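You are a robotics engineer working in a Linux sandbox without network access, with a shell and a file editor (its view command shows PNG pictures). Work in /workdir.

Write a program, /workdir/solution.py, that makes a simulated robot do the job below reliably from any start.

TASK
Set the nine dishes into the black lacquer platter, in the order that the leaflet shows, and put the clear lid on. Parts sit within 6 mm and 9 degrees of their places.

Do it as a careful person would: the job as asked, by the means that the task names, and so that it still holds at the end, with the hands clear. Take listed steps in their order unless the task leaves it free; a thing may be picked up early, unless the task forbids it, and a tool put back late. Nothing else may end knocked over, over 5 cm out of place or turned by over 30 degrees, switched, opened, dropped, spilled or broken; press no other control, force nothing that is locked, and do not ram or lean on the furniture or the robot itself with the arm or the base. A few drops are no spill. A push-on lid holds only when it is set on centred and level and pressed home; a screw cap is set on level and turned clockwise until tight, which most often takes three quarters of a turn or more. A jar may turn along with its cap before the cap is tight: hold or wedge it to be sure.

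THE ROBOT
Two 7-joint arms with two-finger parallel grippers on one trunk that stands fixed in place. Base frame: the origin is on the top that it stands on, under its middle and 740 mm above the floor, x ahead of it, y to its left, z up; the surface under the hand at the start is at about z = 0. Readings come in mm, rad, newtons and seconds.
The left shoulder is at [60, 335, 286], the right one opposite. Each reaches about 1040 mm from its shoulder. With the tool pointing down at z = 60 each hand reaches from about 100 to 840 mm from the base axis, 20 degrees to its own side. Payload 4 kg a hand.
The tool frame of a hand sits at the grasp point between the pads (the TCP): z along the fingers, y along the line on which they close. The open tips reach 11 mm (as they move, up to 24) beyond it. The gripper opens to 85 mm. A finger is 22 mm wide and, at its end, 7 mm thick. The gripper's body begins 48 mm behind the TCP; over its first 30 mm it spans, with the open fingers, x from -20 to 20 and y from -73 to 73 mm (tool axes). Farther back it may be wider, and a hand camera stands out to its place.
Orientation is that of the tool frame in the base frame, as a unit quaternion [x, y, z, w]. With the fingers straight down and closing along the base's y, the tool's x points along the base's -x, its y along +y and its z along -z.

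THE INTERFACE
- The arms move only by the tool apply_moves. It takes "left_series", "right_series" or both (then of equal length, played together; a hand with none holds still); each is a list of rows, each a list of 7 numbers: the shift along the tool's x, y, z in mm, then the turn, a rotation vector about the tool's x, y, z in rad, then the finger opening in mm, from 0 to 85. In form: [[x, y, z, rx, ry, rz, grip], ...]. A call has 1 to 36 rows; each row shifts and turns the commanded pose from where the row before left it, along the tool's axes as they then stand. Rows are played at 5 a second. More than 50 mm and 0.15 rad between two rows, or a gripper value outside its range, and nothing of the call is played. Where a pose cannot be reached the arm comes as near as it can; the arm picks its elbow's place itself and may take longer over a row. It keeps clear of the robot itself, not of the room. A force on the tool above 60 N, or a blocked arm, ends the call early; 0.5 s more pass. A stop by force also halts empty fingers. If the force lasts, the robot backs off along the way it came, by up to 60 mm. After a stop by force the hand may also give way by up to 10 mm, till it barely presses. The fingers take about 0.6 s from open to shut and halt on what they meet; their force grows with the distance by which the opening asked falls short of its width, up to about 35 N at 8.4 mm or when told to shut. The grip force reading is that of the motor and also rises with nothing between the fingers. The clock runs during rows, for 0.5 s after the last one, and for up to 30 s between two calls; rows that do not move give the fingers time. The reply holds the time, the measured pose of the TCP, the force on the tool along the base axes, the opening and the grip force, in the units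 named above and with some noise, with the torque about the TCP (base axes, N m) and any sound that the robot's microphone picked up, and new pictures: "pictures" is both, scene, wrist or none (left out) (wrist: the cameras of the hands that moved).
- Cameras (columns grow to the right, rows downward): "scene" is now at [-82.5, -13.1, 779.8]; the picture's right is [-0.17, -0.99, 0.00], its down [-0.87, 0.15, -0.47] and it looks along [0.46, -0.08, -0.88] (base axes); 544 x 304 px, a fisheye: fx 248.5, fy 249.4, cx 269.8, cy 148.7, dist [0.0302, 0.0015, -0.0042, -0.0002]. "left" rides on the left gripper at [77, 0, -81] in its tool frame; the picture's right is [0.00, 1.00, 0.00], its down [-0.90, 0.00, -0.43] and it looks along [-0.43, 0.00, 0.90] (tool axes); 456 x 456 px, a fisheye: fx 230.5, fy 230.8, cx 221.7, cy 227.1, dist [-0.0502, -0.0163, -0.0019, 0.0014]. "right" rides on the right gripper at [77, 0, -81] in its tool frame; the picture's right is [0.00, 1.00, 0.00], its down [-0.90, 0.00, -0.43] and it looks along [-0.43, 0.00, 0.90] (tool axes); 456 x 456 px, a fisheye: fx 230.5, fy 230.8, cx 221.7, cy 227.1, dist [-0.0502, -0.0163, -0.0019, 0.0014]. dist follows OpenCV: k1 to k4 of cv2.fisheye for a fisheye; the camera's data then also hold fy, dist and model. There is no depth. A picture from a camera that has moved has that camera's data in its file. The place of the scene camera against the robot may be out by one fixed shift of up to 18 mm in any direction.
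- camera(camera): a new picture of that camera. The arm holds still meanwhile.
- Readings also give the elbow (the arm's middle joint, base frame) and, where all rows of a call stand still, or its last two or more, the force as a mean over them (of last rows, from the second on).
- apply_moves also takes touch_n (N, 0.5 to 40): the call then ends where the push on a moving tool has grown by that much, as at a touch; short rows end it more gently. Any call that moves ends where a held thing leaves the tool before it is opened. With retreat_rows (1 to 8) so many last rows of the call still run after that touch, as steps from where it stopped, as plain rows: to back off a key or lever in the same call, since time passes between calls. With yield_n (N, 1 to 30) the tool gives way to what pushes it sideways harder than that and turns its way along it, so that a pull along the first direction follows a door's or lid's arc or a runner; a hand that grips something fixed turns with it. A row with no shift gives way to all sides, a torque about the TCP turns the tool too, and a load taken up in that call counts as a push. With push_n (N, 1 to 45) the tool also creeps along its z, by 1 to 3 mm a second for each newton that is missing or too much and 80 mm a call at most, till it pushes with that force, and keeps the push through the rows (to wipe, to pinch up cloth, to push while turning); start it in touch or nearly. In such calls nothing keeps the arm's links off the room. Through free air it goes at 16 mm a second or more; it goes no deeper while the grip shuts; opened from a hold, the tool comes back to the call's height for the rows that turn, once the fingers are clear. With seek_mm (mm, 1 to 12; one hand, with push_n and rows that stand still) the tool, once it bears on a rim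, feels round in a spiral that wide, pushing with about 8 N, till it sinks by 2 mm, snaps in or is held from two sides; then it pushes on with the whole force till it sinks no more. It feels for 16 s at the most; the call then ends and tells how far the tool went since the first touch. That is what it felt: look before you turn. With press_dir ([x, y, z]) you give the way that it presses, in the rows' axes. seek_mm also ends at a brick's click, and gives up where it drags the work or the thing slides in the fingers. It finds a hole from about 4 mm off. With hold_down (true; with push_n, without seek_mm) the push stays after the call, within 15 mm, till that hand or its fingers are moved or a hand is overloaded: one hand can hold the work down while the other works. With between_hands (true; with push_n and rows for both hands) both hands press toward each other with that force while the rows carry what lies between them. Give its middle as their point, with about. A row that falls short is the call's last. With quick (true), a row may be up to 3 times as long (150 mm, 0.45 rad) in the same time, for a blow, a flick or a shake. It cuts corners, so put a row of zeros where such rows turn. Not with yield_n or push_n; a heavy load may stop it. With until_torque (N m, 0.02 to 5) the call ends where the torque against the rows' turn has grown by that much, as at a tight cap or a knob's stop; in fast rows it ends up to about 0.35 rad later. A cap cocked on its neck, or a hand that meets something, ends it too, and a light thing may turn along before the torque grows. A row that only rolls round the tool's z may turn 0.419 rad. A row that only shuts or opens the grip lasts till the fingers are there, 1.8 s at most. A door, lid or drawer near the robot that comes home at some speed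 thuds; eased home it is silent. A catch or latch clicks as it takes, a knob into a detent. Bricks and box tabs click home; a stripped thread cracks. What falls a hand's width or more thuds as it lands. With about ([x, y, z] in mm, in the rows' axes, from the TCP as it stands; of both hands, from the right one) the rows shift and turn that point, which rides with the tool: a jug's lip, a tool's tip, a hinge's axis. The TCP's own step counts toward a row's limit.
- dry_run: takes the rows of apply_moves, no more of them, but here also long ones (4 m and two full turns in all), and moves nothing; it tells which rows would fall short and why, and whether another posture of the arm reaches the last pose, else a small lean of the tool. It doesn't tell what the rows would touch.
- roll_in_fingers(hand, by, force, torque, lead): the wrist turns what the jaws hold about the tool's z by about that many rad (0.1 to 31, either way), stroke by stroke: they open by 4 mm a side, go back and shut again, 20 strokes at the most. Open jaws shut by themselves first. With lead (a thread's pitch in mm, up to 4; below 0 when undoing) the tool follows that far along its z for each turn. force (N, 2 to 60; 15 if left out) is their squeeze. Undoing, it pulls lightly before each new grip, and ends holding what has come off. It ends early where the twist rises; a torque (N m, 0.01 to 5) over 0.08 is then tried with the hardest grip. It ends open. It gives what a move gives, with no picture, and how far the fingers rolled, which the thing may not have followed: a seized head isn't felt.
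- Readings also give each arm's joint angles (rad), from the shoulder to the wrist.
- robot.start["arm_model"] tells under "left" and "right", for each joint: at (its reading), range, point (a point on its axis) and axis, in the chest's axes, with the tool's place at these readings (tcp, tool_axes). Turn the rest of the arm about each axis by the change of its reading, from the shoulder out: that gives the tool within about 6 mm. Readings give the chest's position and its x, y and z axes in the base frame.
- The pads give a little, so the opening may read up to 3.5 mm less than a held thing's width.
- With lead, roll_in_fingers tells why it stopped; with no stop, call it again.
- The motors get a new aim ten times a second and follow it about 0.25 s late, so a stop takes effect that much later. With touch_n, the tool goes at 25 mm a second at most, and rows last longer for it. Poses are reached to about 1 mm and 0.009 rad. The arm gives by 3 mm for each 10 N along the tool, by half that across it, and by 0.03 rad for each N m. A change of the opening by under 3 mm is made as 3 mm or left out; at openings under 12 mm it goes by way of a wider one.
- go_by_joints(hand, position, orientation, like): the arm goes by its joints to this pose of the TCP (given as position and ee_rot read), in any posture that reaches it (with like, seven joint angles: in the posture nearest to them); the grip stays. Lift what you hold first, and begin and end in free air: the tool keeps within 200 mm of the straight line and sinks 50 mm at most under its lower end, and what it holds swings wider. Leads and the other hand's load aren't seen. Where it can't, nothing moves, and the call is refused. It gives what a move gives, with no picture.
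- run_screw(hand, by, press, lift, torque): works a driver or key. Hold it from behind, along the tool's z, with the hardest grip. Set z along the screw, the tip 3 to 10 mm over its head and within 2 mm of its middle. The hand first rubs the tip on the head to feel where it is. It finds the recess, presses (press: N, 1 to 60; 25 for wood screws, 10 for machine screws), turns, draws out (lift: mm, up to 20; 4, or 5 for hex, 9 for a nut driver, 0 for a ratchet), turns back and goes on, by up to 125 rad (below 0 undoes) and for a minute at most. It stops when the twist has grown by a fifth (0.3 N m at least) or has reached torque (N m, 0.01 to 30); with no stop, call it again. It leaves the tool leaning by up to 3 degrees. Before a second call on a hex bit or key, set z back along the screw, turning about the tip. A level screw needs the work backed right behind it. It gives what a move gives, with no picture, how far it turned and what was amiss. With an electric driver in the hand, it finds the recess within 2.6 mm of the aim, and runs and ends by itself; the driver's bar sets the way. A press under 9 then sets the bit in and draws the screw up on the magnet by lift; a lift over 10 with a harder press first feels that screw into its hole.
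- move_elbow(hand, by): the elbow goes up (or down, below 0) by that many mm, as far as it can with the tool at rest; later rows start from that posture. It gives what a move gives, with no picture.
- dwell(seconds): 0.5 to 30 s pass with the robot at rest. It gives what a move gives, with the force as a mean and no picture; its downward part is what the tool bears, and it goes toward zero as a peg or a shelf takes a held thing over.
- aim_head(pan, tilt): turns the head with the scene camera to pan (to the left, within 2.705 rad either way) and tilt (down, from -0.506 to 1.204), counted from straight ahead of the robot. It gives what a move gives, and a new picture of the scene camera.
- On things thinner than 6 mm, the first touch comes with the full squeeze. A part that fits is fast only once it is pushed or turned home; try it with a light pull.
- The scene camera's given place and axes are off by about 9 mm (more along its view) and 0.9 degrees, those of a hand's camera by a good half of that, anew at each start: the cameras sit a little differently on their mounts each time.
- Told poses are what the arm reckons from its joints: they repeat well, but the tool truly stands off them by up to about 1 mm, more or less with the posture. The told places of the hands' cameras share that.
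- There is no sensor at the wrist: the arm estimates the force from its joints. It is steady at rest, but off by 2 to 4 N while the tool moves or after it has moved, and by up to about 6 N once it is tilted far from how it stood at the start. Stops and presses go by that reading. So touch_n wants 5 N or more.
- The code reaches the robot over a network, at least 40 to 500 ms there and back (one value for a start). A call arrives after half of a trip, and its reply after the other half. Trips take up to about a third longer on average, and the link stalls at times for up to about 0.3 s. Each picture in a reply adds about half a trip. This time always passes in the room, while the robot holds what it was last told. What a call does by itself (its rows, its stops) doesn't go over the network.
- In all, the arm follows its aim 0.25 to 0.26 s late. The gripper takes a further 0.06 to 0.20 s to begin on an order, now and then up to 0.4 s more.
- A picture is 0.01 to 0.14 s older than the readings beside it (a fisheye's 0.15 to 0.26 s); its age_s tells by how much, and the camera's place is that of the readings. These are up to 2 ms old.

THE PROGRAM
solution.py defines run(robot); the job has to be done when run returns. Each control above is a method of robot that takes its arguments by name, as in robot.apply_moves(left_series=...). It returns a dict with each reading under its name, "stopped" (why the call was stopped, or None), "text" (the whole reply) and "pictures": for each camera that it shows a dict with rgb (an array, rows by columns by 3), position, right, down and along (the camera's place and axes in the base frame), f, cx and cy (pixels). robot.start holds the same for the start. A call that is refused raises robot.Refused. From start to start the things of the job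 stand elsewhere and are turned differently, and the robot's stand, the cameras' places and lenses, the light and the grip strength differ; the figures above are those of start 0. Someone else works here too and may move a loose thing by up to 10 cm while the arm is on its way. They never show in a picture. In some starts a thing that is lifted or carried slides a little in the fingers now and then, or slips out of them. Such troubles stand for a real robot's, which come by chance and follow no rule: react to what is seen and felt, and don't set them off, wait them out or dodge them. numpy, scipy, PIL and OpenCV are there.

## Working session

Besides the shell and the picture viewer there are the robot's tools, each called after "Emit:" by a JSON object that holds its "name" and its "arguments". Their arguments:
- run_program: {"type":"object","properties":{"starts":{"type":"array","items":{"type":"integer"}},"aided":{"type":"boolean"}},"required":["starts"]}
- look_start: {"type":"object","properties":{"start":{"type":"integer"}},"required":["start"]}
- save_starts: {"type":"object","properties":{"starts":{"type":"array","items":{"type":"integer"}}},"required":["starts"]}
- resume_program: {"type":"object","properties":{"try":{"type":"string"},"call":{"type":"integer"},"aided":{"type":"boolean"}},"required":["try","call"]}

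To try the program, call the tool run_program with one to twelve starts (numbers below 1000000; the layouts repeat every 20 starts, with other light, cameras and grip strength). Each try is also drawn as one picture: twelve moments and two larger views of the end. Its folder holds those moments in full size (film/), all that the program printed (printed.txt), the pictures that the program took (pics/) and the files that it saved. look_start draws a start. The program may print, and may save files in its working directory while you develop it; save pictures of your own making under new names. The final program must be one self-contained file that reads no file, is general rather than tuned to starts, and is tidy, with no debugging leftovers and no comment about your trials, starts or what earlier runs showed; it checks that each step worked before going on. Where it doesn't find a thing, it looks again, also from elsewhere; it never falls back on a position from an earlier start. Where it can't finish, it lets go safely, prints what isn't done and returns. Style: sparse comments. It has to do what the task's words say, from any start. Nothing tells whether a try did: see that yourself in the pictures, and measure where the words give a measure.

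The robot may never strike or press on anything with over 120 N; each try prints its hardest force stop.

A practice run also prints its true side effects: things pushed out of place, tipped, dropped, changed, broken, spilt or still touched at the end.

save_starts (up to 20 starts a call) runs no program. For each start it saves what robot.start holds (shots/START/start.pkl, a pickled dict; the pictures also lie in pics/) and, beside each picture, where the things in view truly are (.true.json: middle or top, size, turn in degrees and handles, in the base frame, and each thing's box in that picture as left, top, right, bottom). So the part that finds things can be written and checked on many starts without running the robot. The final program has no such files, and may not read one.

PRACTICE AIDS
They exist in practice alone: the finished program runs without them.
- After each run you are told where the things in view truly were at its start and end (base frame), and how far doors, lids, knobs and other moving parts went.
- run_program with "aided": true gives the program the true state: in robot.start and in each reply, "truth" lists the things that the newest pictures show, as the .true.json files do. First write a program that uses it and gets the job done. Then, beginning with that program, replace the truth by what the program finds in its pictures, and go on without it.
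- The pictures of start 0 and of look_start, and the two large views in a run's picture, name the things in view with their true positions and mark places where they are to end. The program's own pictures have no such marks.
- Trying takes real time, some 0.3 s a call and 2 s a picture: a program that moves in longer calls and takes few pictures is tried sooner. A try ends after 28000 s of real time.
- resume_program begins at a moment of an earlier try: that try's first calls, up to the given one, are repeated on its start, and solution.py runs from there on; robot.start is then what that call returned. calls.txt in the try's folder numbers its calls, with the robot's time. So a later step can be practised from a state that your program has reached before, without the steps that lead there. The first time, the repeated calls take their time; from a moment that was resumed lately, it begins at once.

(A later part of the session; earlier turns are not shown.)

```bash
cd /workdir && cat src/b_vision.py
```

```text
# ---------------------------------------------------------------- shapes

class Prism:
    """A convex upright body, given by the directions and distances of its sides."""

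    def __init__(self, angles, reach, low, high):
        self.normals = np.array([heading(a) for a in angles])
        self.reach = np.broadcast_to(reach, len(angles)).astype(float)
        self.low, self.high = low, high
        self.faces = np.vstack([self.normals, UP, -UP])
        self.limits = np.r_[self.reach, high, -low]

    def corners(self, z, grow=0.0):
        """Corner k begins side k."""
        normals, reach = self.normals[:, :2], self.reach + grow
        pairs = np.stack([np.roll(normals, 1, 0), normals], 1)
        xy = np.linalg.solve(pairs, np.stack([np.roll(reach, 1), reach], 1)[..., None])[..., 0]
        return np.c_[xy, np.full(len(xy), z)]

    def side(self, k, z, grow=0.0):
        corners = self.corners(z, grow)
        return corners[k], corners[(k + 1) % len(corners)]

    def skin(self, step=10.0):
        """Points on the body's walls."""
        ring = np.vstack([np.linspace(a, b, 1 + int(np.linalg.norm(b - a) / step), endpoint=False)
                          for a, b in (self.side(k, 0) for k in range(len(self.reach)))])
        levels = np.linspace(self.low, self.high, 2 + int((self.high - self.low) / (2 * step)))
        return np.vstack([ring + UP * z for z in levels])

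    def gap(self, points):
        return (points @ self.faces.T - self.limits).max(-1)

    def hides(self, eye, points, grow):
        room = self.limits + grow - self.faces @ eye
        rate = (points - eye) @ self.faces.T
        hit = room / np.where(abs(rate) < 1e-9, 1e-9, rate)
        enter = np.where(rate < 0, hit, 0).max(-1)
        return enter < np.where(rate >= 0, hit, 1).min(-1).clip(max=1)


def box(x0, x1, y0, y1, z0, z1):
    return Prism(np.arange(4) * PI / 2, (x1, y1, -x0, -y0), z0, z1)


def octagon(reach, high):
    return Prism(np.arange(8) * EIGHTH, reach, 0, high)


WEDGE = Prism(np.radians([0, 112.5, 180, 247.5]), (28, 21.6, 28, 21.6), 0, 34)
CUP, PLATTER, LID = octagon(29, 48), octagon(99, 24), octagon(98, 45)
KNOB = Prism(np.arange(8) * EIGHTH, 13, 53, 69)
WALL, FLOOR, LEDGE, LIP = 2.5, 8.5, 18.0, 24.0
LEAFLET_WIDTH = 420

# The robot's own parts on the table: the camera mast with its foot and bracket, and the arms' bases.
ROBOT = [(octagon(30, 800), pose((-10, 0, 0), (0, -0.1, 0))), (octagon(45, 30), flat(0, 0, 0)),
         (box(-80, 70, -27, 27, 90, 112), flat(0, 0, 0)), *((octagon(52, 400), flat(60, y, 0)) for y in (330, -330))]

# The leaflet's order: clockwise from the far side, then the middle.
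FOODS = {"carrot": (198, 132, 74), "cucumber": (132, 165, 103), "egg white": (209, 206, 202),
         "beef": (120, 88, 74), "pickled radish": (202, 151, 174), "egg yolk": (207, 192, 98),
         "mushroom": (66, 65, 65), "red cabbage": (124, 89, 154), "pancake": (212, 206, 195)}
BODIES = {**dict.fromkeys(FOODS, WEDGE), "pancake": CUP, "platter": PLATTER, "lid": LID}


def fingertip(opening):
    """How far the finger tips reach beyond the TCP."""
    return np.interp(opening, (0, 26, 56, 66, 85), (24.3, 24.3, 20, 17.6, 11))


def gripper(opening):
    half, tip = opening / 2, fingertip(opening)
    parts = [box(-22, 22, -45, 45, -110, -50)]
    for y in (1, -1):
        parts += [box(-11, 11, *sorted((y * half, y * (half + 7.5))), tip - 38, tip),
                  box(-11, 11, *sorted((y * half, y * (half + 13))), tip - 38, tip - 26),
                  box(-19, 19, *sorted((y * (half - 2), y * (half + 31))), -80, tip - 38)]
    return parts


@lru_cache
def hand_skin(opening):
    """Points on the gripper, its camera and the wrist, in the tool frame."""
    rest = [box(-42, 42, -42, 42, -300, -75), box(42, 100, -22, 22, -115, -68)]
    return np.vstack([part.skin(6) for part in gripper(opening)] + [part.skin(20) for part in rest])


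def clearance(points, obstacles):
    return min([body.gap(apply(inv(frame), points)).min() for body, frame in obstacles] + [200.0])


# ---------------------------------------------------------------- pictures

def redness(rgb):
    return rgb[..., 0] - rgb[..., 1] - abs(rgb[..., 1] - rgb[..., 2])


def chroma(rgb):
    return rgb.max(-1) - rgb.min(-1)


def warmth(rgb):
    return 150 * np.log((rgb[..., 0] + 15) / (rgb[..., 2] + 15))


class View:
    """A picture of a hand camera, with the hand's state at the time."""

    def __init__(self, picture, arm):
        self.arm, self.tool = arm, arm.now
        axes = np.array([picture[name] for name in ("right", "down", "along")]).T
        self.told = pose(picture["position"], Rotation.from_matrix(axes).as_rotvec())
        self.focus = np.array([picture["f"], picture["fy"]])
        self.middle = np.array([picture["cx"], picture["cy"]])
        self.dist = picture["dist"]
        rgb = picture["rgb"].astype(np.float32)
        rows, columns = np.indices(rgb.shape[:2])
        self.lit = np.hypot(columns - self.middle[0], rows - self.middle[1]) < 0.98 * picture["f"]
        self.rgb = rgb * np.float32(170 / np.percentile(rgb[self.lit][:, 1], 75))
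        self.blockers = [(part, self.tool) for part in gripper(arm.width)]

    @property
    def frame(self):
        return self.told @ self.arm.mount

    @property
    def eye(self):
        return self.frame[:3, 3]

    def project(self, points, frame=None):
        local = apply(inv(self.frame if frame is None else frame), points)
        off = np.hypot(local[..., 0], local[..., 1]) + 1e-9
        angle = np.arctan2(off, local[..., 2]).clip(max=1.5)
        bent = angle * np.polyval([*self.dist[::-1], 1], angle ** 2)
        return self.middle + self.focus * local[..., :2] * (bent / off)[..., None]

    def sample(self, pixels):
        """Colours at pixels, and whether these lie in the picture."""
        grid = pixels.reshape(len(pixels), -1, 2).astype(np.float32)
        rgb = cv2.remap(self.rgb, grid, None, cv2.INTER_CUBIC).clip(min=0)
        inside = cv2.remap(self.lit.astype(np.uint8), grid, None, cv2.INTER_NEAREST)
        return rgb.reshape(*pixels.shape[:-1], 3), inside.reshape(pixels.shape[:-1]) > 0

    def hidden(self, points, others=()):
        hidden = np.zeros(points.shape[:-1], bool)
        for body, frame in [*self.blockers, *others]:
            back = inv(frame)
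            hidden |= body.hides(apply(back, self.eye), apply(back, points), 1.5)
        return hidden

    def colours(self, points, others=()):
        rgb, inside = self.sample(self.project(points))
        return rgb, inside & ~self.hidden(points, others)

    def from_above(self, z, step, slant=1.15):
        """The plane at height z as a map: its points, their colours, and which of them are seen."""
        half = slant * (self.eye[2] - z)
        ticks = np.arange(-half, half, step)
        x, y = np.meshgrid(ticks, ticks)
        points = np.stack([x + self.eye[0], y + self.eye[1], np.full_like(x, z)], -1)
        rgb, seen = self.colours(points)
        return points, rgb, seen & (np.hypot(x, y) < half)


# ---------------------------------------------------------------- fitting outlines to pictures

def step_up(*features):
    """An edge across which one of some features of the colour rises outward."""
    return lambda rgb: 8 * gaussian_filter1d([f(rgb) for f in features], 1.6, order=1, mode="nearest").max(0)


RIM_INSIDE = step_up(lambda rgb: 0.7 * redness(rgb), lambda rgb: 0.5 * (redness(rgb) + rgb[..., 0]))
RIM_OUTSIDE = step_up(lambda rgb: 0.7 * (2 * rgb[..., 1] - rgb[..., 0] - rgb[..., 2]))
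ONTO_WOOD = step_up(lambda rgb: 1.5 * (rgb[..., :2].min(-1) - rgb[..., 2]))
OUT_OF_GLASS = step_up(lambda rgb: 3 * warmth(rgb))


def dish_edges(body, eye):
    for k, normal in enumerate(body.normals):
        yield *body.side(k, body.high, -WALL), normal, RIM_INSIDE
        if normal @ eye < body.reach[k]:
            yield *body.side(k, body.high, 0.4), normal, RIM_OUTSIDE


def platter_edges(body, eye):
    for k, normal in enumerate(body.normals):
        out = normal @ eye
        reach, z = max(((92, 24), (98.7, LEDGE), (98.7, 4.5)), key=lambda p: (p[0] - out) / (eye[2] - p[1]))
        yield *body.side(k, z, reach - 99), normal, ONTO_WOOD


def lid_edges(body, eye):
    for k, normal in enumerate(body.normals):
        yield *body.side(k, body.high if normal @ eye < body.reach[k] else 0), normal, OUT_OF_GLASS


EDGES = {WEDGE: dish_edges, CUP: dish_edges, PLATTER: platter_edges, LID: lid_edges}


def match_edges(view, body, frame, reach, others):
    """Looks for each piece of the body's edges within `reach` pixels of where it should be.

    Gives the pieces' middles on the body, the pixels found, the edges' normals and their strengths.
    """
    lines, outward, kinds = [], [], []
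    for start, end, normal, kind in EDGES[body](body, apply(inv(frame), view.eye)):
        count = max(1, round(np.linalg.norm(end - start) / 19))
        lines += list(np.linspace(start, end, 9 * count + 4)[2:-2].reshape(count, 9, 3))
        outward += [normal] * count
        kinds += [kind] * count
    lines, outward = np.array(lines), np.array(outward)
    points = apply(frame, lines)
    pixels = view.project(points)
    normals = unit(pixels[:, -1] - pixels[:, 0])[:, ::-1] * (1, -1)
    beyond = view.project(apply(frame, lines[:, 4] + outward)) - pixels[:, 4]
    normals *= np.sign((beyond * normals).sum(-1))[:, None]
    offsets = np.arange(-reach - 2, reach + 2.01, 0.5)
    rgb, inside = view.sample(pixels[:, :, None] + offsets[:, None] * normals[:, None, None])
    seen = inside.all(-1) & ~view.hidden(points, others)
    found = []
    for i in np.flatnonzero(seen.sum(1) >= 6):
        response = kinds[i](rgb[i, seen[i]].mean(0))
        peak = np.zeros(len(response), bool)
        peak[4:-4] = ((response > np.roll(response, 1)) & (response >= np.roll(response, -1)))[4:-4]
        best = np.argmax(peak * response * (1 - 0.4 * (offsets / (reach + 2)) ** 2))
        shift = strength = 0.0
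        if peak[best]:
            before, strength, after = response[best - 1:best + 2]
            shift = offsets[best] + 0.25 * (before - after) / (before - 2 * strength + after)
        found.append([*lines[i, 4], *(pixels[i, 4] + shift * normals[i]), *normals[i], strength])
    found = np.array(found).reshape(-1, 8)
    return found[:, :3], found[:, 3:5], found[:, 5:7], found[:, 7]


# How freely a fit may shift and turn a body about the middle of its top, or a camera on its mount.
FIXED = (1e-3,) * 3 + (1e-5,) * 3
SETTLED = (4, 4, 0.1, 1e-5, 1e-5, 0.05)
IN_HAND = (3, 3, 4, 0.1, 0.1, 0.05)
LEVEL = (50, 50, 1e-3, 1e-5, 1e-5, 0.5)
UPRIGHT = (50, 50, 10, 1e-5, 1e-5, 0.5)
STANDING = (50, 50, 3, 0.05, 0.05, 0.5)
FREE = (50, 50, 10, 0.2, 0.2, 0.5)
MOUNT = (6, 6, 8, 0.012, 0.012, 0.012)
NUDGE = np.array([0.05] * 3 + [5e-4] * 3)


def fit(body, frame, views, freedom, reaches=(6, 4, 2.5, 2), others=(), arm=None):
    """Moves a body onto its edges in the views; with `arm`, also that arm's camera on its mount.

    Gives the pose and the share of the body's visible edges that were found there.
    """
    spread = np.array([*freedom, *(MOUNT if arm else ())], float)
    change = np.zeros(len(spread))
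    pivot = pose(UP * body.high)
    mount = arm.mount if arm else None

    def placed(values):
        return frame @ pivot @ pose(values[:3], values[3:6]) @ inv(pivot)

    def misses(values):
        at, out = placed(values), []
        for view, (middles, pixels, normals, _) in zip(views, matches):
            camera = view.told @ mount @ pose(values[6:9], values[9:]) if view.arm is arm else None
            out.append(((view.project(apply(at, middles), camera) - pixels) * normals).sum(-1))
        return np.concatenate(out)

    for reach in reaches:
        matches = [match_edges(view, body, placed(change), reach, others) for view in views]
        strength = np.concatenate([match[3] for match in matches])
        if len(strength) < 5:
            return frame, 0.0
        miss = misses(change)
        slopes = np.stack([(misses(change + nudge) - miss) / nudge.sum()
                           for nudge in np.diag(np.resize(NUDGE, len(change)))], 1) * spread
        move = np.zeros(len(change))
        for scale in (reach, reach / 2, reach / 4, reach / 4):
            weight = np.clip((strength - 6) / 20, 0, 1) / (1 + ((miss + slopes @ move) / scale) ** 2) ** 2
            weighted = slopes.T * weight / (0.2 * reach) ** 2
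            move = -np.linalg.solve(weighted @ slopes + np.eye(len(move)), weighted @ miss + change / spread)
        change = change + move * spread
        if arm:
            arm.mount = mount @ pose(change[6:9], change[9:])
    return placed(change), float(np.mean((strength > 10) / (1 + (misses(change) / 0.9) ** 4)))


def fit_tilt(body, frame, views, others):
    """Most things stand level; a tilt is believed where it fits the views clearly better."""
    top = apply(frame, UP * body.high)
    upright = flat(*top - UP * body.high, yaw_of(frame))
    level = fit(body, upright, views, UPRIGHT, (6, 4, 3, 2, 2), others)
    tilted = max((fit(body, guess, views, FREE, (8, 6, 4, 3, 2, 2), others) for guess in (frame, level[0])),
                 key=lambda f: f[1])
    return tilted if tilted[1] > level[1] + 0.08 else level


# ---------------------------------------------------------------- finding things

def band(body, yaw, inner, outer, step):
    """Weights that average a map over a band along the body's outline."""
    size = int((np.linalg.norm(body.corners(0, outer), axis=1).max()) / step) + 2
    x, y = np.meshgrid(*[np.arange(-size, size + 1) * step] * 2)
    gap = (np.stack([x, y, 0 * x], -1) @ apply(flat(0, 0, 0, yaw), body.normals).T - body.reach).max(-1)
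    weights = np.clip(np.minimum(gap - inner, outer - gap) / step + 0.5, 0, 1)
    return (weights / weights.sum()).astype(np.float32)


def search(view, body, z, step, feature, bands, score, least, most):
    """Level poses, best first, where the feature's means over the bands give a high score."""
    points, rgb, seen = view.from_above(z, step)
    seen = seen.astype(np.float32)
    values = feature(rgb).astype(np.float32) * seen
    yaws = np.arange(0, 2 * PI, PI / 15) if body is WEDGE else np.arange(0, EIGHTH, EIGHTH / 6)
    scores = []
    for yaw in yaws:
        kernels = [band(body, yaw, *limits, step) for limits in bands]
        shares = [cv2.filter2D(seen, -1, k, borderType=cv2.BORDER_CONSTANT) for k in kernels]
        means = [cv2.filter2D(values, -1, k, borderType=cv2.BORDER_CONSTANT) / np.maximum(share, 0.1)
                 for k, share in zip(kernels, shares)]
        scores.append(score(*means) * np.clip((np.min(shares, 0) - 0.45) / 0.4, 0, 1))
    scores = np.array(scores)
    near = int(1.2 * body.reach[0] / step)
    peaks = (scores == maximum_filter(scores, (7, near, near), mode="wrap")) & (scores > least)
    best = np.argwhere(peaks)[np.argsort(-scores[peaks])[:most]]
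    return [flat(*points[i, j, :2], z - body.high, yaws[k]) for k, i, j in best]


def distance(a, b):
    """Between two poses, seen from above."""
    return np.linalg.norm(a[:2, 3] - b[:2, 3])


def distinct(sightings, spacing):
    """The best of sightings (quality, name, pose) that stand apart."""
    kept = []
    for sighting in sorted(sightings, key=lambda s: -s[0]):
        if all(distance(sighting[2], other[2]) > spacing for other in kept):
            kept.append(sighting)
    return kept


def food_colour(view, body, frame):
    spots = np.linspace(body.corners(body.high, -9), UP * body.high, 6, endpoint=False)
    rgb, seen = view.colours(apply(frame, spots))
    return np.median(rgb[seen] if seen.any() else rgb[0], 0)


def tone(colour):
    """Brightness and two hue ratios, as logarithms."""
    red, green, blue = np.log(np.add(colour, 15.0))
    return np.array([green, red - green, green - blue])


def unlike(colour, name):
    """How far a colour is from a food's, allowing for glare, fading, shade and a cast."""
    known, white = tone(FOODS[name]), tone((235, 235, 235))
    glare, fading = 0.18 * (white - known), known * (0, 0.1, 0.1)
    shade = 0.044 + 0.05 * (white - known)[0]
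    spread = np.outer(glare, glare) + np.outer(fading, fading) + np.diag([shade, 0.035, 0.035]) ** 2
    off = tone(colour) - known
    return np.sqrt(off @ np.linalg.solve(spread, off))


def food_in(view, body, frame):
    colour = food_colour(view, body, frame)
    return min((unlike(colour, name), name) for name in FOODS if BODIES[name] is body)


def may_hold(view, frame, name):
    """Whether what lies in a dish at that pose can be the named food."""
    return unlike(food_colour(view, BODIES[name], frame), name) < min(5.5, food_in(view, BODIES[name], frame)[0] + 1.5)


def find_dishes(view):
    sightings = []
    for body, most in ((WEDGE, 45), (CUP, 5)):
        for guess in search(view, body, body.high + 4, 2.0, lambda rgb: redness(rgb).clip(-5, 60),
                            [(-14, -6), (-3, 0.5), (5, 12)],
                            lambda food, rim, out: rim - 0.5 * food - 0.7 * out, 9, most):
            frame, support = fit(body, guess, [view], STANDING, (6, 4, 2.5, 2))
            off, name = food_in(view, body, frame)
            if 0.4 < support < 0.85 and off < 4.5:
                tilted, better = fit(body, frame, [view], FREE, (5, 3, 2, 2))
                if better - 0.15 > support and tilt_of(tilted) < 0.4:
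                    frame, support = tilted, better - 0.15
            if support > 0.5 and off < 4.5 and -12 < frame[2, 3] < 25:
                sightings.append((support - 0.04 * off, name, frame))
    return distinct(sightings, 36)


def find_platter(view):
    fits = [fit(PLATTER, guess, [view], STANDING, (8, 5, 3, 2))
            for guess in search(view, PLATTER, 22, 3.0, lambda rgb: chroma(rgb).clip(max=50),
                                [(-40, -16), (-10, -2), (5, 20)],
                                lambda floor, rim, out: np.minimum(floor, out) - rim, 7, 3)]
    return [(support, "platter", frame) for frame, support in fits
            if support > 0.65 and rim_colour(view, frame).max() < 110]


def rim_colour(view, frame):
    rgb, seen = view.colours(apply(frame, PLATTER.corners(21, -6)[None]))
    return np.median(rgb[seen] if seen.any() else rgb[0], 0)


def knob_contrast(view, frame):
    """How much paler than its surroundings the place of the lid's knob is."""
    rgb, seen = view.colours(apply(frame, [KNOB.corners(KNOB.high, grow) for grow in (-7, 16)]))
    return np.median(warmth(rgb[1]) - warmth(rgb[0])) if seen[0].all() else 0.0


def find_lid(view):
    def paler(rgb):
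        return (warmth(rgb) - cv2.GaussianBlur(warmth(rgb), (0, 0), 4)).clip(-4, 4)

    sightings = []
    for guess in search(view, LID, 47, 3.0, paler, [(-9, -1), (1, 9)], lambda glass, out: out - glass, 2, 8):
        frame, support = fit(LID, guess, [view], STANDING, (8, 5, 3, 2))
        if support > 0.55 and knob_contrast(view, frame) > 8:
            sightings.append((support, "lid", frame))
    return distinct(sightings, 100)


def find_leaflet(views, platter):
    """The leaflet as an obstacle: a ramp that rises from the near edge of a wide white area behind the platter."""
    x, y = np.meshgrid(platter[0, 3] + np.arange(50, 450, 5.0), platter[1, 3] + np.arange(-450, 450, 5.0))
    white, looks = np.zeros(x.shape), np.zeros(x.shape)
    for view in views:
        rgb, seen = view.colours(np.stack([x, y, 0 * x], -1))
        wood = np.median(warmth(view.rgb[:250][view.lit[:250]]))
        white += seen & (warmth(rgb) < 0.5 * wood) & (rgb.max(-1) > 50)
        looks += seen
    half = LEAFLET_WIDTH // 10
    kernel = np.full((2 * half + 17, 17), -1.0)
    kernel[8:-8, 8:] = 1
    score = cv2.filter2D((white - 0.5 * looks) / (looks + 0.5), -1, kernel, borderType=cv2.BORDER_CONSTANT)
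    at = np.unravel_index(score.argmax(), score.shape)
    if score[at] < 0.1 * kernel.size:
        return []
    ramp = Prism(np.radians([0, 148, 270]), (200, 0, 0), -LEAFLET_WIDTH / 2 - 10, LEAFLET_WIDTH / 2 + 10)
    return [(ramp, pose((x[at] - 6, y[at], 0), (PI / 2, 0, 0)))]
```

```bash
cd /workdir && cat src/c_arm.py
```

```text
# ---------------------------------------------------------------- arms

WRIST = 309.5
NEAR, FAR = 252.0, 722.0
ROW_MM, ROW_RAD = 40.0, 0.14


class Arm:
    def __init__(self, robot, side):
        self.robot, self.side = robot, side
        self.sign = 1 if side == "left" else -1
        self.shoulder = np.array([60.0, 332.0 * self.sign, 286.0])
        self.grip = 85.0
        self.aim = None
        self.mount = np.eye(4)
        self.read(robot.start)

    def read(self, reply):
        self.reply = reply
        self.now = pose(reply[self.side + "_position"],
                        Rotation.from_quat(reply[self.side + "_ee_rot"]).as_rotvec())
        self.width = reply[self.side + "_grip_width"]
        self.joints = reply[self.side + "_joint angles"]
        self.through = not reply["stopped"] and "out of reach" not in reply["text"]
        slip = inv(self.now if self.aim is None else self.aim) @ self.now
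        if self.aim is not None and self.through and np.linalg.norm(slip[:3, 3]) < 6:
            self.aim = self.aim @ pose(0.3 * slip[:3, 3], 0.3 * turn_of(slip))
        else:
            self.aim = self.now

    def polar(self, tool):
        """Wrist radius and bearing from the shoulder, tool height, twist from the bearing, lean."""
        wrist = tool[:3, 3] - WRIST * tool[:3, 2] - self.shoulder
        bearing = np.arctan2(wrist[1], wrist[0])
        upright = tool @ FLIP
        facing = yaw_of(upright)
        lean = turn_of(flat(0, 0, 0, -facing) @ upright)
        return np.array([np.hypot(*wrist[:2]), bearing, tool[2, 3], wrap(facing - bearing), *lean[:2]])

    def from_polar(self, polar):
        radius, bearing, height, twist, *lean = polar
        tool = flat(0, 0, height, bearing + twist) @ pose(turn=(*lean, 0)) @ FLIP
        rise = height - WRIST * tool[2, 2] - self.shoulder[2]
        radius = np.clip(radius, np.sqrt(max(190 ** 2, NEAR ** 2 - rise ** 2)), np.sqrt(FAR ** 2 - rise ** 2))
        tool[:2, 3] = (self.shoulder + radius * heading(bearing) + WRIST * tool[:3, 2])[:2]
        return tool

    def slack(self, tool):
        """How far inside the arm's reach a pose lies."""
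        wrist = tool[:3, 3] - WRIST * tool[:3, 2] - self.shoulder
        span = np.linalg.norm(wrist)
        return min(span - NEAR, FAR - span, np.hypot(*wrist[:2]) - 190)

    def sweep(self, start, end, twist=None):
        """Poses along an arc about the shoulder that keeps the last joint off its stops."""
        a, b = self.polar(start), self.polar(end)
        if twist is not None and abs(a[3]) > 2.4:
            a[3] = twist + wrap(a[3] - twist)
        steps = 2 + int(max(abs(b - a) / (25, 0.06, 25, 0.12, 0.08, 0.08)))
        return [self.from_polar(a + (b - a) * t) for t in np.arange(1, steps) / steps] + [end]

    def rows(self, path, speed):
        rows, at = [], self.aim
        for goal in path:
            distance, angle = apart(at, goal)
            count = max(1, int(np.ceil(max(distance / speed, angle / ROW_RAD))))
            shift, turn = (goal - at)[:3, 3] / count, turn_of(inv(at) @ goal) / count
            for _ in range(count):
                step = at[:3, :3].T @ shift
                rows.append([*map(float, step), *map(float, turn), self.grip])
                at = at @ pose(step, turn)
        return rows

    def play(self, rows, **options):
        reply = self.robot.apply_moves(**{self.side + "_series": rows}, **options)
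        for row in rows:
            self.aim = self.aim @ pose(row[:3], row[3:6])
        self.read(reply)
        return self.through

    def follow(self, path, speed=ROW_MM, rest=0, **options):
        """Moves through poses; tells whether it got there."""
        rows = self.rows(path, speed) + [[0.0] * 6 + [self.grip]] * rest
        return all(self.play(rows[first:first + 36], **options) for first in range(0, len(rows), 36))

    def within_reach(self, tool):
        return self.from_polar(self.polar(tool))

    def route(self, goal, height, ahead, start=None):
        """Up to at least `height`, round the shoulder and down to the goal; `ahead` keeps it farther off the robot."""
        twist = -self.sign * self.joints[6] if start is None else None
        ends = [self.within_reach(shifted(end, UP * max(0.0, height - end[2, 3])))
                for end in (self.aim if start is None else start, goal)]
        if not ahead:
            return [ends[0], *self.sweep(*ends, twist), goal]
        wide = [self.within_reach(shifted(end, (ahead * (end[0, 3] < 250), 0, 0))) for end in ends]
        return [ends[0], wide[0], *self.sweep(*wide, twist), ends[1], goal]

    def can_follow(self, path):
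        kept = np.unique(np.linspace(0, len(path) - 1, 36).round().astype(int))
        stops = [self.aim] + [path[i] for i in kept]
        steps = [inv(a) @ b for a, b in zip(stops, stops[1:])]
        rows = [[*map(float, step[:3, 3]), *map(float, turn_of(step)), self.grip] for step in steps]
        try:
            return "fall short" not in self.robot.dry_run(**{self.side + "_series": rows})["text"]
        except self.robot.Refused:
            return False

    def set_grip(self, opening):
        self.grip = float(opening)
        self.follow([], rest=3)

    def picture(self):
        return View(self.robot.camera(camera=self.side)["pictures"][self.side], self)
```

```bash
cd /workdir && sed -n 1,330p src/d_job.py
```

```text
# ---------------------------------------------------------------- the job

# A way to hold a body: width across the pads, opening to go over it, places for the pads, ways to face, cost.
Hold = namedtuple("Hold", "width opening spots facings cost")
ALL_ROUND = tuple(np.arange(8) * EIGHTH)
HOLDS = {WEDGE: [Hold(56, 66, ((0, 0, 27), (0, -2, 27), (0, 2, 27)), (PI / 2, -PI / 2), 0),
                 Hold(70, 84, ((26, 0, 23),), (0, PI), 8)],
         CUP: [Hold(58, 68, ((0, 0, 43),), ALL_ROUND, 0)],
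         LID: [Hold(26, 44, ((0, 0, 58),), ALL_ROUND, 0)]}
LEANS = (0, 0.12, -0.12, 0.25, -0.25, 0.4, -0.4)
STEEP_LEANS = (0.52, -0.52, 0.62, -0.62, 0.74, 0.85)
SLOT_RADIUS = 58.5
NUDGED = 100.0
DETOURS = (0, 130)
Plan = namedtuple("Plan", "cost arm hold grasp target")


def symmetries(body):
    return [flat(0, 0, 0, k * EIGHTH) for k in range(1 if body is WEDGE else 8)]


def look_alikes(body, frame):
    """A wedge is nearly a triangle, so each of its long sides may have been taken for another."""
    turns = (0, 112.5, -112.5) if body is WEDGE else (0,)
    return [frame @ flat(4.6, 0, 0, np.radians(turn)) @ flat(-4.6, 0, 0) for turn in turns]


def grasps(body, direct):
    """Holds, each with near-alike poses of the tool on the body and a cost; few of them suit the platter."""
    for hold in HOLDS[body][:1] if direct else HOLDS[body]:
        pads = pose(UP * (6 - fingertip(hold.width)))
        for lean in LEANS if direct else LEANS + STEEP_LEANS:
            for facing in hold.facings:
                poses = [tool_down(spot, facing, lean) @ pads for spot in hold.spots]
                yield hold, poses, hold.cost + 14 * abs(lean) + 2 * (lean < 0)


class Job:
    def __init__(self, robot):
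        self.robot = robot
        self.arms = [Arm(robot, "left"), Arm(robot, "right")]
        self.active = None
        self.things, self.done, self.leaflet = {}, [], []
        self.overview, self.close_views, self.failed = [], [], []
        self.on_table = [arm.shoulder[:2] for arm in self.arms]
        self.surveys = 0
        self.carried = self.held = self.hold = None

    # ------------------------------------------------------------ what stands where

    def obstacles(self, but=None, opaque=False):
        things = {name: frame for name, frame in self.things.items() if name not in (but, self.carried)}
        bodies = [(BODIES[name], frame) for name, frame in things.items() if not (opaque and name == "lid")]
        return bodies + ([(KNOB, things["lid"])] if "lid" in things else []) + self.leaflet + ROBOT

    def place_of(self, name):
        if name in ("lid", "pancake"):
            return self.things["platter"] @ flat(0, 0, LEDGE if name == "lid" else FLOOR)
        turn = flat(0, 0, 0, -EIGHTH * list(FOODS).index(name))
        return self.things["platter"] @ turn @ flat(SLOT_RADIUS, 0, FLOOR)

    def in_place(self, name):
        off = inv(self.place_of(name)) @ self.things[name]
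        turn = wrap(yaw_of(off), 2 * PI if BODIES[name] is WEDGE else EIGHTH)
        return np.hypot(*off[:2, 3]) < 4 and abs(off[2, 3]) < 3.5 and abs(turn) < 0.1 and tilt_of(off) < 0.08

    def move_platter(self, frame):
        """Notes a new pose of the platter, and so of all that it holds."""
        change = frame @ inv(self.things["platter"])
        for name in ["platter", *self.done]:
            self.things[name] = change @ self.things[name]

    def adopt_platter(self, frame, views):
        """Takes that of the eight alike poses which suits the dishes already set, else the one facing ahead."""
        def misfit(option):
            change = option @ inv(self.things["platter"])
            return sum(min(unlike(food_colour(view, WEDGE, change @ self.things[name]), name) for view in views)
                       for name in self.done if BODIES[name] is WEDGE) + 0.1 * abs(yaw_of(option))

        level = flat(*frame[:2, 3], 0, yaw_of(frame))
        self.things.setdefault("platter", level)
        self.move_platter(min((level @ turn for turn in symmetries(PLATTER)), key=misfit))

    # ------------------------------------------------------------ getting about

    def use(self, arm):
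        if self.active not in (None, arm):
            self.park(self.active)
        self.active = arm

    def park(self, arm):
        self.travel(arm, arm.from_polar([330, 1.15 * arm.sign, 300, 0, 0, 0]))

    def passes(self, points):
        """Whether the points are above all things near them, even if these have been pushed about."""
        lowest = points[:, 2].min()
        low = points[points[:, 2] < lowest + 30] * (1, 1, 0)
        for body, frame in self.obstacles():
            if body in (*BODIES.values(), KNOB):
                top = apply(frame, body.corners(body.high))[:, 2].max()
                if lowest < top + (10 if self.carried else 20) and clearance(low + UP * top, [(body, frame)]) < NUDGED:
                    return False
        return clearance(points, self.leaflet) > 12 and clearance(points, ROBOT) > 3

    def routes(self, arm, goal):
        """Routes to a pose: the lowest clear ones first, high ones as a last resort."""
        skin = hand_skin(arm.grip)[::5]
        if self.carried:
            skin = np.vstack([skin, apply(self.held, BODIES[self.carried].skin(20))])
        for ahead in DETOURS:
            for height in range(60, 280, 12):
                route = arm.route(goal, height, ahead)
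                if all(self.passes(apply(tool, skin)) for tool in route[:-1]):
                    yield route
                    break
        for ahead in DETOURS:
            yield arm.route(goal, 280, ahead)

    def travel(self, arm, goal):
        route = next(filter(arm.can_follow, self.routes(arm, goal)), None)
        if route is None:
            raise OutOfReach(f"the {arm.side} hand has no way there")
        if not arm.follow(route, rest=2):
            raise Trouble(f"the {arm.side} hand did not get through ({arm.reply['stopped'] or 'out of reach'})")

    def look(self, arm, tool):
        self.use(arm)
        self.travel(arm, tool)
        return arm.picture()

    def look_at(self, arm, point, height, aside, away_from=None):
        """A picture of a point from `height` above it, with the camera `aside` off the vertical."""
        options = []
        now = arm.polar(arm.aim)[3]
        bearing = np.arctan2(*(point - arm.shoulder)[1::-1])
        for twist in np.linspace(-2.4, 2.4, 13):
            facing = bearing + twist
            tool = arm.within_reach(tool_down(point + (aside - 77) * heading(facing) + UP * (height - 81), facing))
            eye = apply(tool, (77, 0, -81))
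            cost = np.linalg.norm(eye - point - aside * heading(facing) - UP * height) + 6 * abs(twist - now)
            if away_from is not None:
                cost += max(0.0, 90 - np.linalg.norm(eye - away_from.eye))
            if any(body.hides(apply(inv(frame), eye), apply(inv(frame), point), 15) for body, frame in ROBOT):
                cost += 200
            room = clearance(apply(tool, hand_skin(85)), self.leaflet + ROBOT)
            if abs(arm.polar(tool)[3]) < 2.7 and room > 15:
                options.append((cost + max(0.0, 50 - room), tool))
        for _, tool in sorted(options, key=lambda option: option[0]):
            with suppress(OutOfReach):
                return self.look(arm, tool)
        raise Trouble("there is no place to look from")

    def arm_for(self, frame):
        """The arm that works best over a place."""
        def ease(arm):
            across = np.linalg.norm(frame[:2, 3] - arm.shoulder[:2] * (1, -1))
            slack = arm.slack(tool_down((*frame[:2, 3], 60), 0))
            return min(slack, 3 * (across - 220), 40) + 25 * (arm is self.active)
        return max(self.arms, key=ease)

    # ------------------------------------------------------------ looking

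    def take_overview(self):
        """Pictures of the whole table, from other places each time."""
        radius, height, twist, turn = [(330, 280, 1.6, 0), (300, 240, 2.2, 0.2), (340, 230, 1.1, -0.15)][self.surveys % 3]
        self.surveys += 1
        self.overview = []
        for arm in sorted(self.arms, key=lambda arm: arm is not self.active):
            for bearing, facing in ((-1.0, -1), (-0.25, -1), (0.05, 1), (0.85, 1)):
                polar = [radius, arm.sign * (bearing + turn), height, arm.sign * facing * twist, 0, 0]
                try:
                    self.overview.append(self.look(arm, arm.from_polar(polar)))
                except Trouble as trouble:
                    print("A view is left out:", trouble)
        sightings = [(sighting, view) for view in self.overview for sighting in find_platter(view)]
        if not sightings:
            raise Trouble("the platter is not to be seen")
        (_, _, frame), view = min(sightings, key=lambda s: distance(s[0][2], s[1].frame) - 500 * s[0][0])
        self.adopt_platter(frame, [view])
        self.leaflet = self.leaflet or find_leaflet(self.overview, frame)

    def read_overview(self):
        """Tells the dishes apart by their colours, each food once, and finds the lid."""
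        sightings = [(*sighting, view) for view in self.overview for sighting in find_dishes(view)]
        dishes = distinct(sightings, 40)
        costs = np.full((len(FOODS), len(dishes)), 20.0)
        for j, (_, kind, frame, _) in enumerate(dishes):
            same = [s for s in sightings if distance(s[2], frame) < 25 and BODIES[s[1]] is BODIES[kind]]
            colours = [food_colour(view, BODIES[kind], at) for _, _, at, view in same]
            sure = min(1.0, sum(s[0] - 0.45 for s in same))
            for i, name in enumerate(FOODS):
                if BODIES[name] is BODIES[kind] and sure > 0.25:
                    costs[i, j] = min(20.0, min(unlike(colour, name) for colour in colours) - 4 * sure)
        for i, j in zip(*linear_sum_assignment(costs)):
            if costs[i, j] < 2.5 and list(FOODS)[i] not in self.done:
                self.things[list(FOODS)[i]] = dishes[j][2]
        lids = [s for view in self.overview for s in find_lid(view)
                if distance(s[2], self.things["platter"]) > 150 or len(self.done) == len(FOODS)]
        if lids:
            def backing(lid):
                return lid[0] + sum(s[0] - 0.5 for s in lids if distance(s[2], lid[2]) < 30)
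            self.things["lid"] = max(lids, key=backing)[2]

    def calibrate(self, arm):
        """Finds how the arm's camera sits on its mount, from views of the platter."""
        centre = self.things["platter"][:3, 3]
        bearing = np.arctan2(*(centre - arm.shoulder)[1::-1])
        views = [self.look(arm, arm.within_reach(tool_down(centre + UP * z - back * heading(bearing + twist),
                                                           bearing + twist)))
                 for twist, z, back in ((-1.6, 190, 40), (-1.6, 105, -30), (0, 100, 50), (1.6, 105, -30), (1.6, 190, 60))]
        frame, _ = fit(PLATTER, self.things["platter"], views, LEVEL, (30, 24, 16, 12, 8, 5, 3, 2, 2), arm=arm)
        if min(fit(PLATTER, frame, [view], FIXED, (2,))[1] for view in views) < 0.6:
            arm.mount = np.eye(4)
            raise Trouble(f"the {arm.side} camera's views of the platter disagree")
        self.move_platter(frame)

    def prepare(self):
        for arm in self.arms:
            self.park(arm)
        waiting = self.arms[::-1]
        for _ in range(5):
            try:
                self.take_overview()
                while waiting:
                    self.calibrate(waiting[0])
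                    waiting.pop(0)
                self.read_overview()
                if all(name in self.things for name in BODIES):
                    return
            except Trouble as trouble:
                print("Looking again:", trouble)
        if waiting:
            raise Trouble("the cameras could not be checked against the platter")

    def measure(self, name, views, guesses, least):
        """The best fit of a thing to the views from some rough poses, or None."""
        body, others = BODIES[name], self.obstacles(name, opaque=True)
        others = [other for other in others if other[0] is not body or min(distance(other[1], g) for g in guesses) > 30]
        fits = [fit(body, guess, views, STANDING, (10, 7, 5, 3, 2, 2), others) for guess in guesses]
        if len(views) > 1:
            fits = [fit_tilt(body, frame, views, others) for frame, _ in fits]
        frame, support = max(fits, key=lambda f: f[1])
        if support < least:
            return None
        if body is LID:
            return frame if max(knob_contrast(view, frame) for view in views) > 8 else None
        return frame if any(may_hold(view, frame, name) for view in views) else None

    def locate(self, name):
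        """Measures a thing from two sides, and notes where its neighbours stand."""
        if name not in self.things:
            self.take_overview()
            self.read_overview()
        if name not in self.things:
            raise Trouble(f"the {name} is not to be seen")
        body, rough = BODIES[name], self.things[name]
        arm = self.arm_for(rough)
        first = self.look_at(arm, apply(rough, UP * body.high), 240 if body is LID else 190, 20)
        sightings = find_dishes(first) + (find_lid(first) if name == "lid" else [])
        guesses = [rough] + [frame for _, kind, frame in sightings if kind == name]
        for quality, kind, frame in sightings:
            if quality > 0.75 and kind not in (name, *self.done):
                self.things[kind] = frame
        frame = self.measure(name, [first], [g for guess in guesses for g in look_alikes(body, guess)], 0.5)
        if frame is not None:
            self.things[name] = frame
            second = self.look_at(arm, apply(frame, UP * body.high), 170 if body is LID else 150, 85, first)
            frame = self.measure(name, [first, second], look_alikes(body, frame), 0.6)
            if frame is None:
                raise Trouble(f"two views of the {name} disagree")
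            self.things[name], self.close_views = frame, [first, second]
            self.on_table.append(frame[:2, 3])
            return
        del self.things[name]
        raise Trouble(f"the {name} is not where it was")

    def check_platter(self, view):
        """Measures the platter anew; tells whether it was found."""
        others = self.obstacles("platter", opaque=True)
        frame, support = fit(PLATTER, self.things["platter"], [view], LEVEL, (8, 5, 3, 2, 2), others)
        if support > 0.6:
            self.move_platter(frame)
        return support > 0.6

    def find_platter_again(self, arm):
        view = self.look_at(arm, self.things["platter"][:3, 3], 330, 20)
        sightings = find_platter(view)
        if not sightings:
            raise Trouble("the platter is not where it was")
        self.adopt_platter(sightings[0][2], [view])

    # ------------------------------------------------------------ planning

    def room(self, tool, hold, name):
        """The space left round the hand where it takes or leaves a thing."""
        points = apply(tool, np.vstack([hand_skin(hold.opening), hand_skin(hold.width)]))
        near = [other for other in self.obstacles(name) if distance(other[1], tool) < 400]
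        return min(clearance(points, near), points[:, 2].min() - 9)

    def strain(self, arm, tool, hold, name):
        """The cost of having the tool at a pose to take or leave a thing; infinite where it can't be."""
        slack = min(arm.slack(tool), arm.slack(shifted(tool, UP * 50)) + 4)
        twist = abs(arm.polar(tool)[3])
        if slack < 0 or tilt_of(tool) > 1.0:
            return np.inf
        room = self.room(tool, hold, name)
        if room < -1:
            return np.inf
        cramped = max(0, 40 - clearance(apply(tool, hand_skin(85)[::5]), ROBOT))
        failures = sum(other is arm and np.less(apart(tool, tried), (20, 0.2)).all() for other, tried in self.failed)
        return (0.15 * (max(0, 25 - slack) + cramped) + 5 * max(0, twist - 2.0) + 0.2 * twist + 8 / (room + 2)
                + 5 * failures)

    def plans(self, name, direct):
        """Ways to take a thing and leave it in its place, or else at a spot on the way; the best first."""
        body = BODIES[name]
        targets = [(self.place_of(name) @ turn, 0) for turn in symmetries(body)] if direct else self.resting_places(name)
        plans = []
        for arm, (hold, poses, cost) in product(self.arms, grasps(body, direct)):
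            best = Plan(np.inf, arm, hold, None, None)
            for grasp in poses:
                taking = cost + self.strain(arm, self.things[name] @ grasp, hold, name) + 2 * (arm is not self.active)
                for target, extra in targets:
                    if taking + extra < best.cost:
                        total = taking + extra + self.strain(arm, target @ grasp, hold, name)
                        best = Plan(total, arm, hold, grasp, target) if total < best.cost else best
            plans.append(best)
        return sorted((plan for plan in plans if plan.cost < np.inf), key=lambda plan: plan.cost)
```

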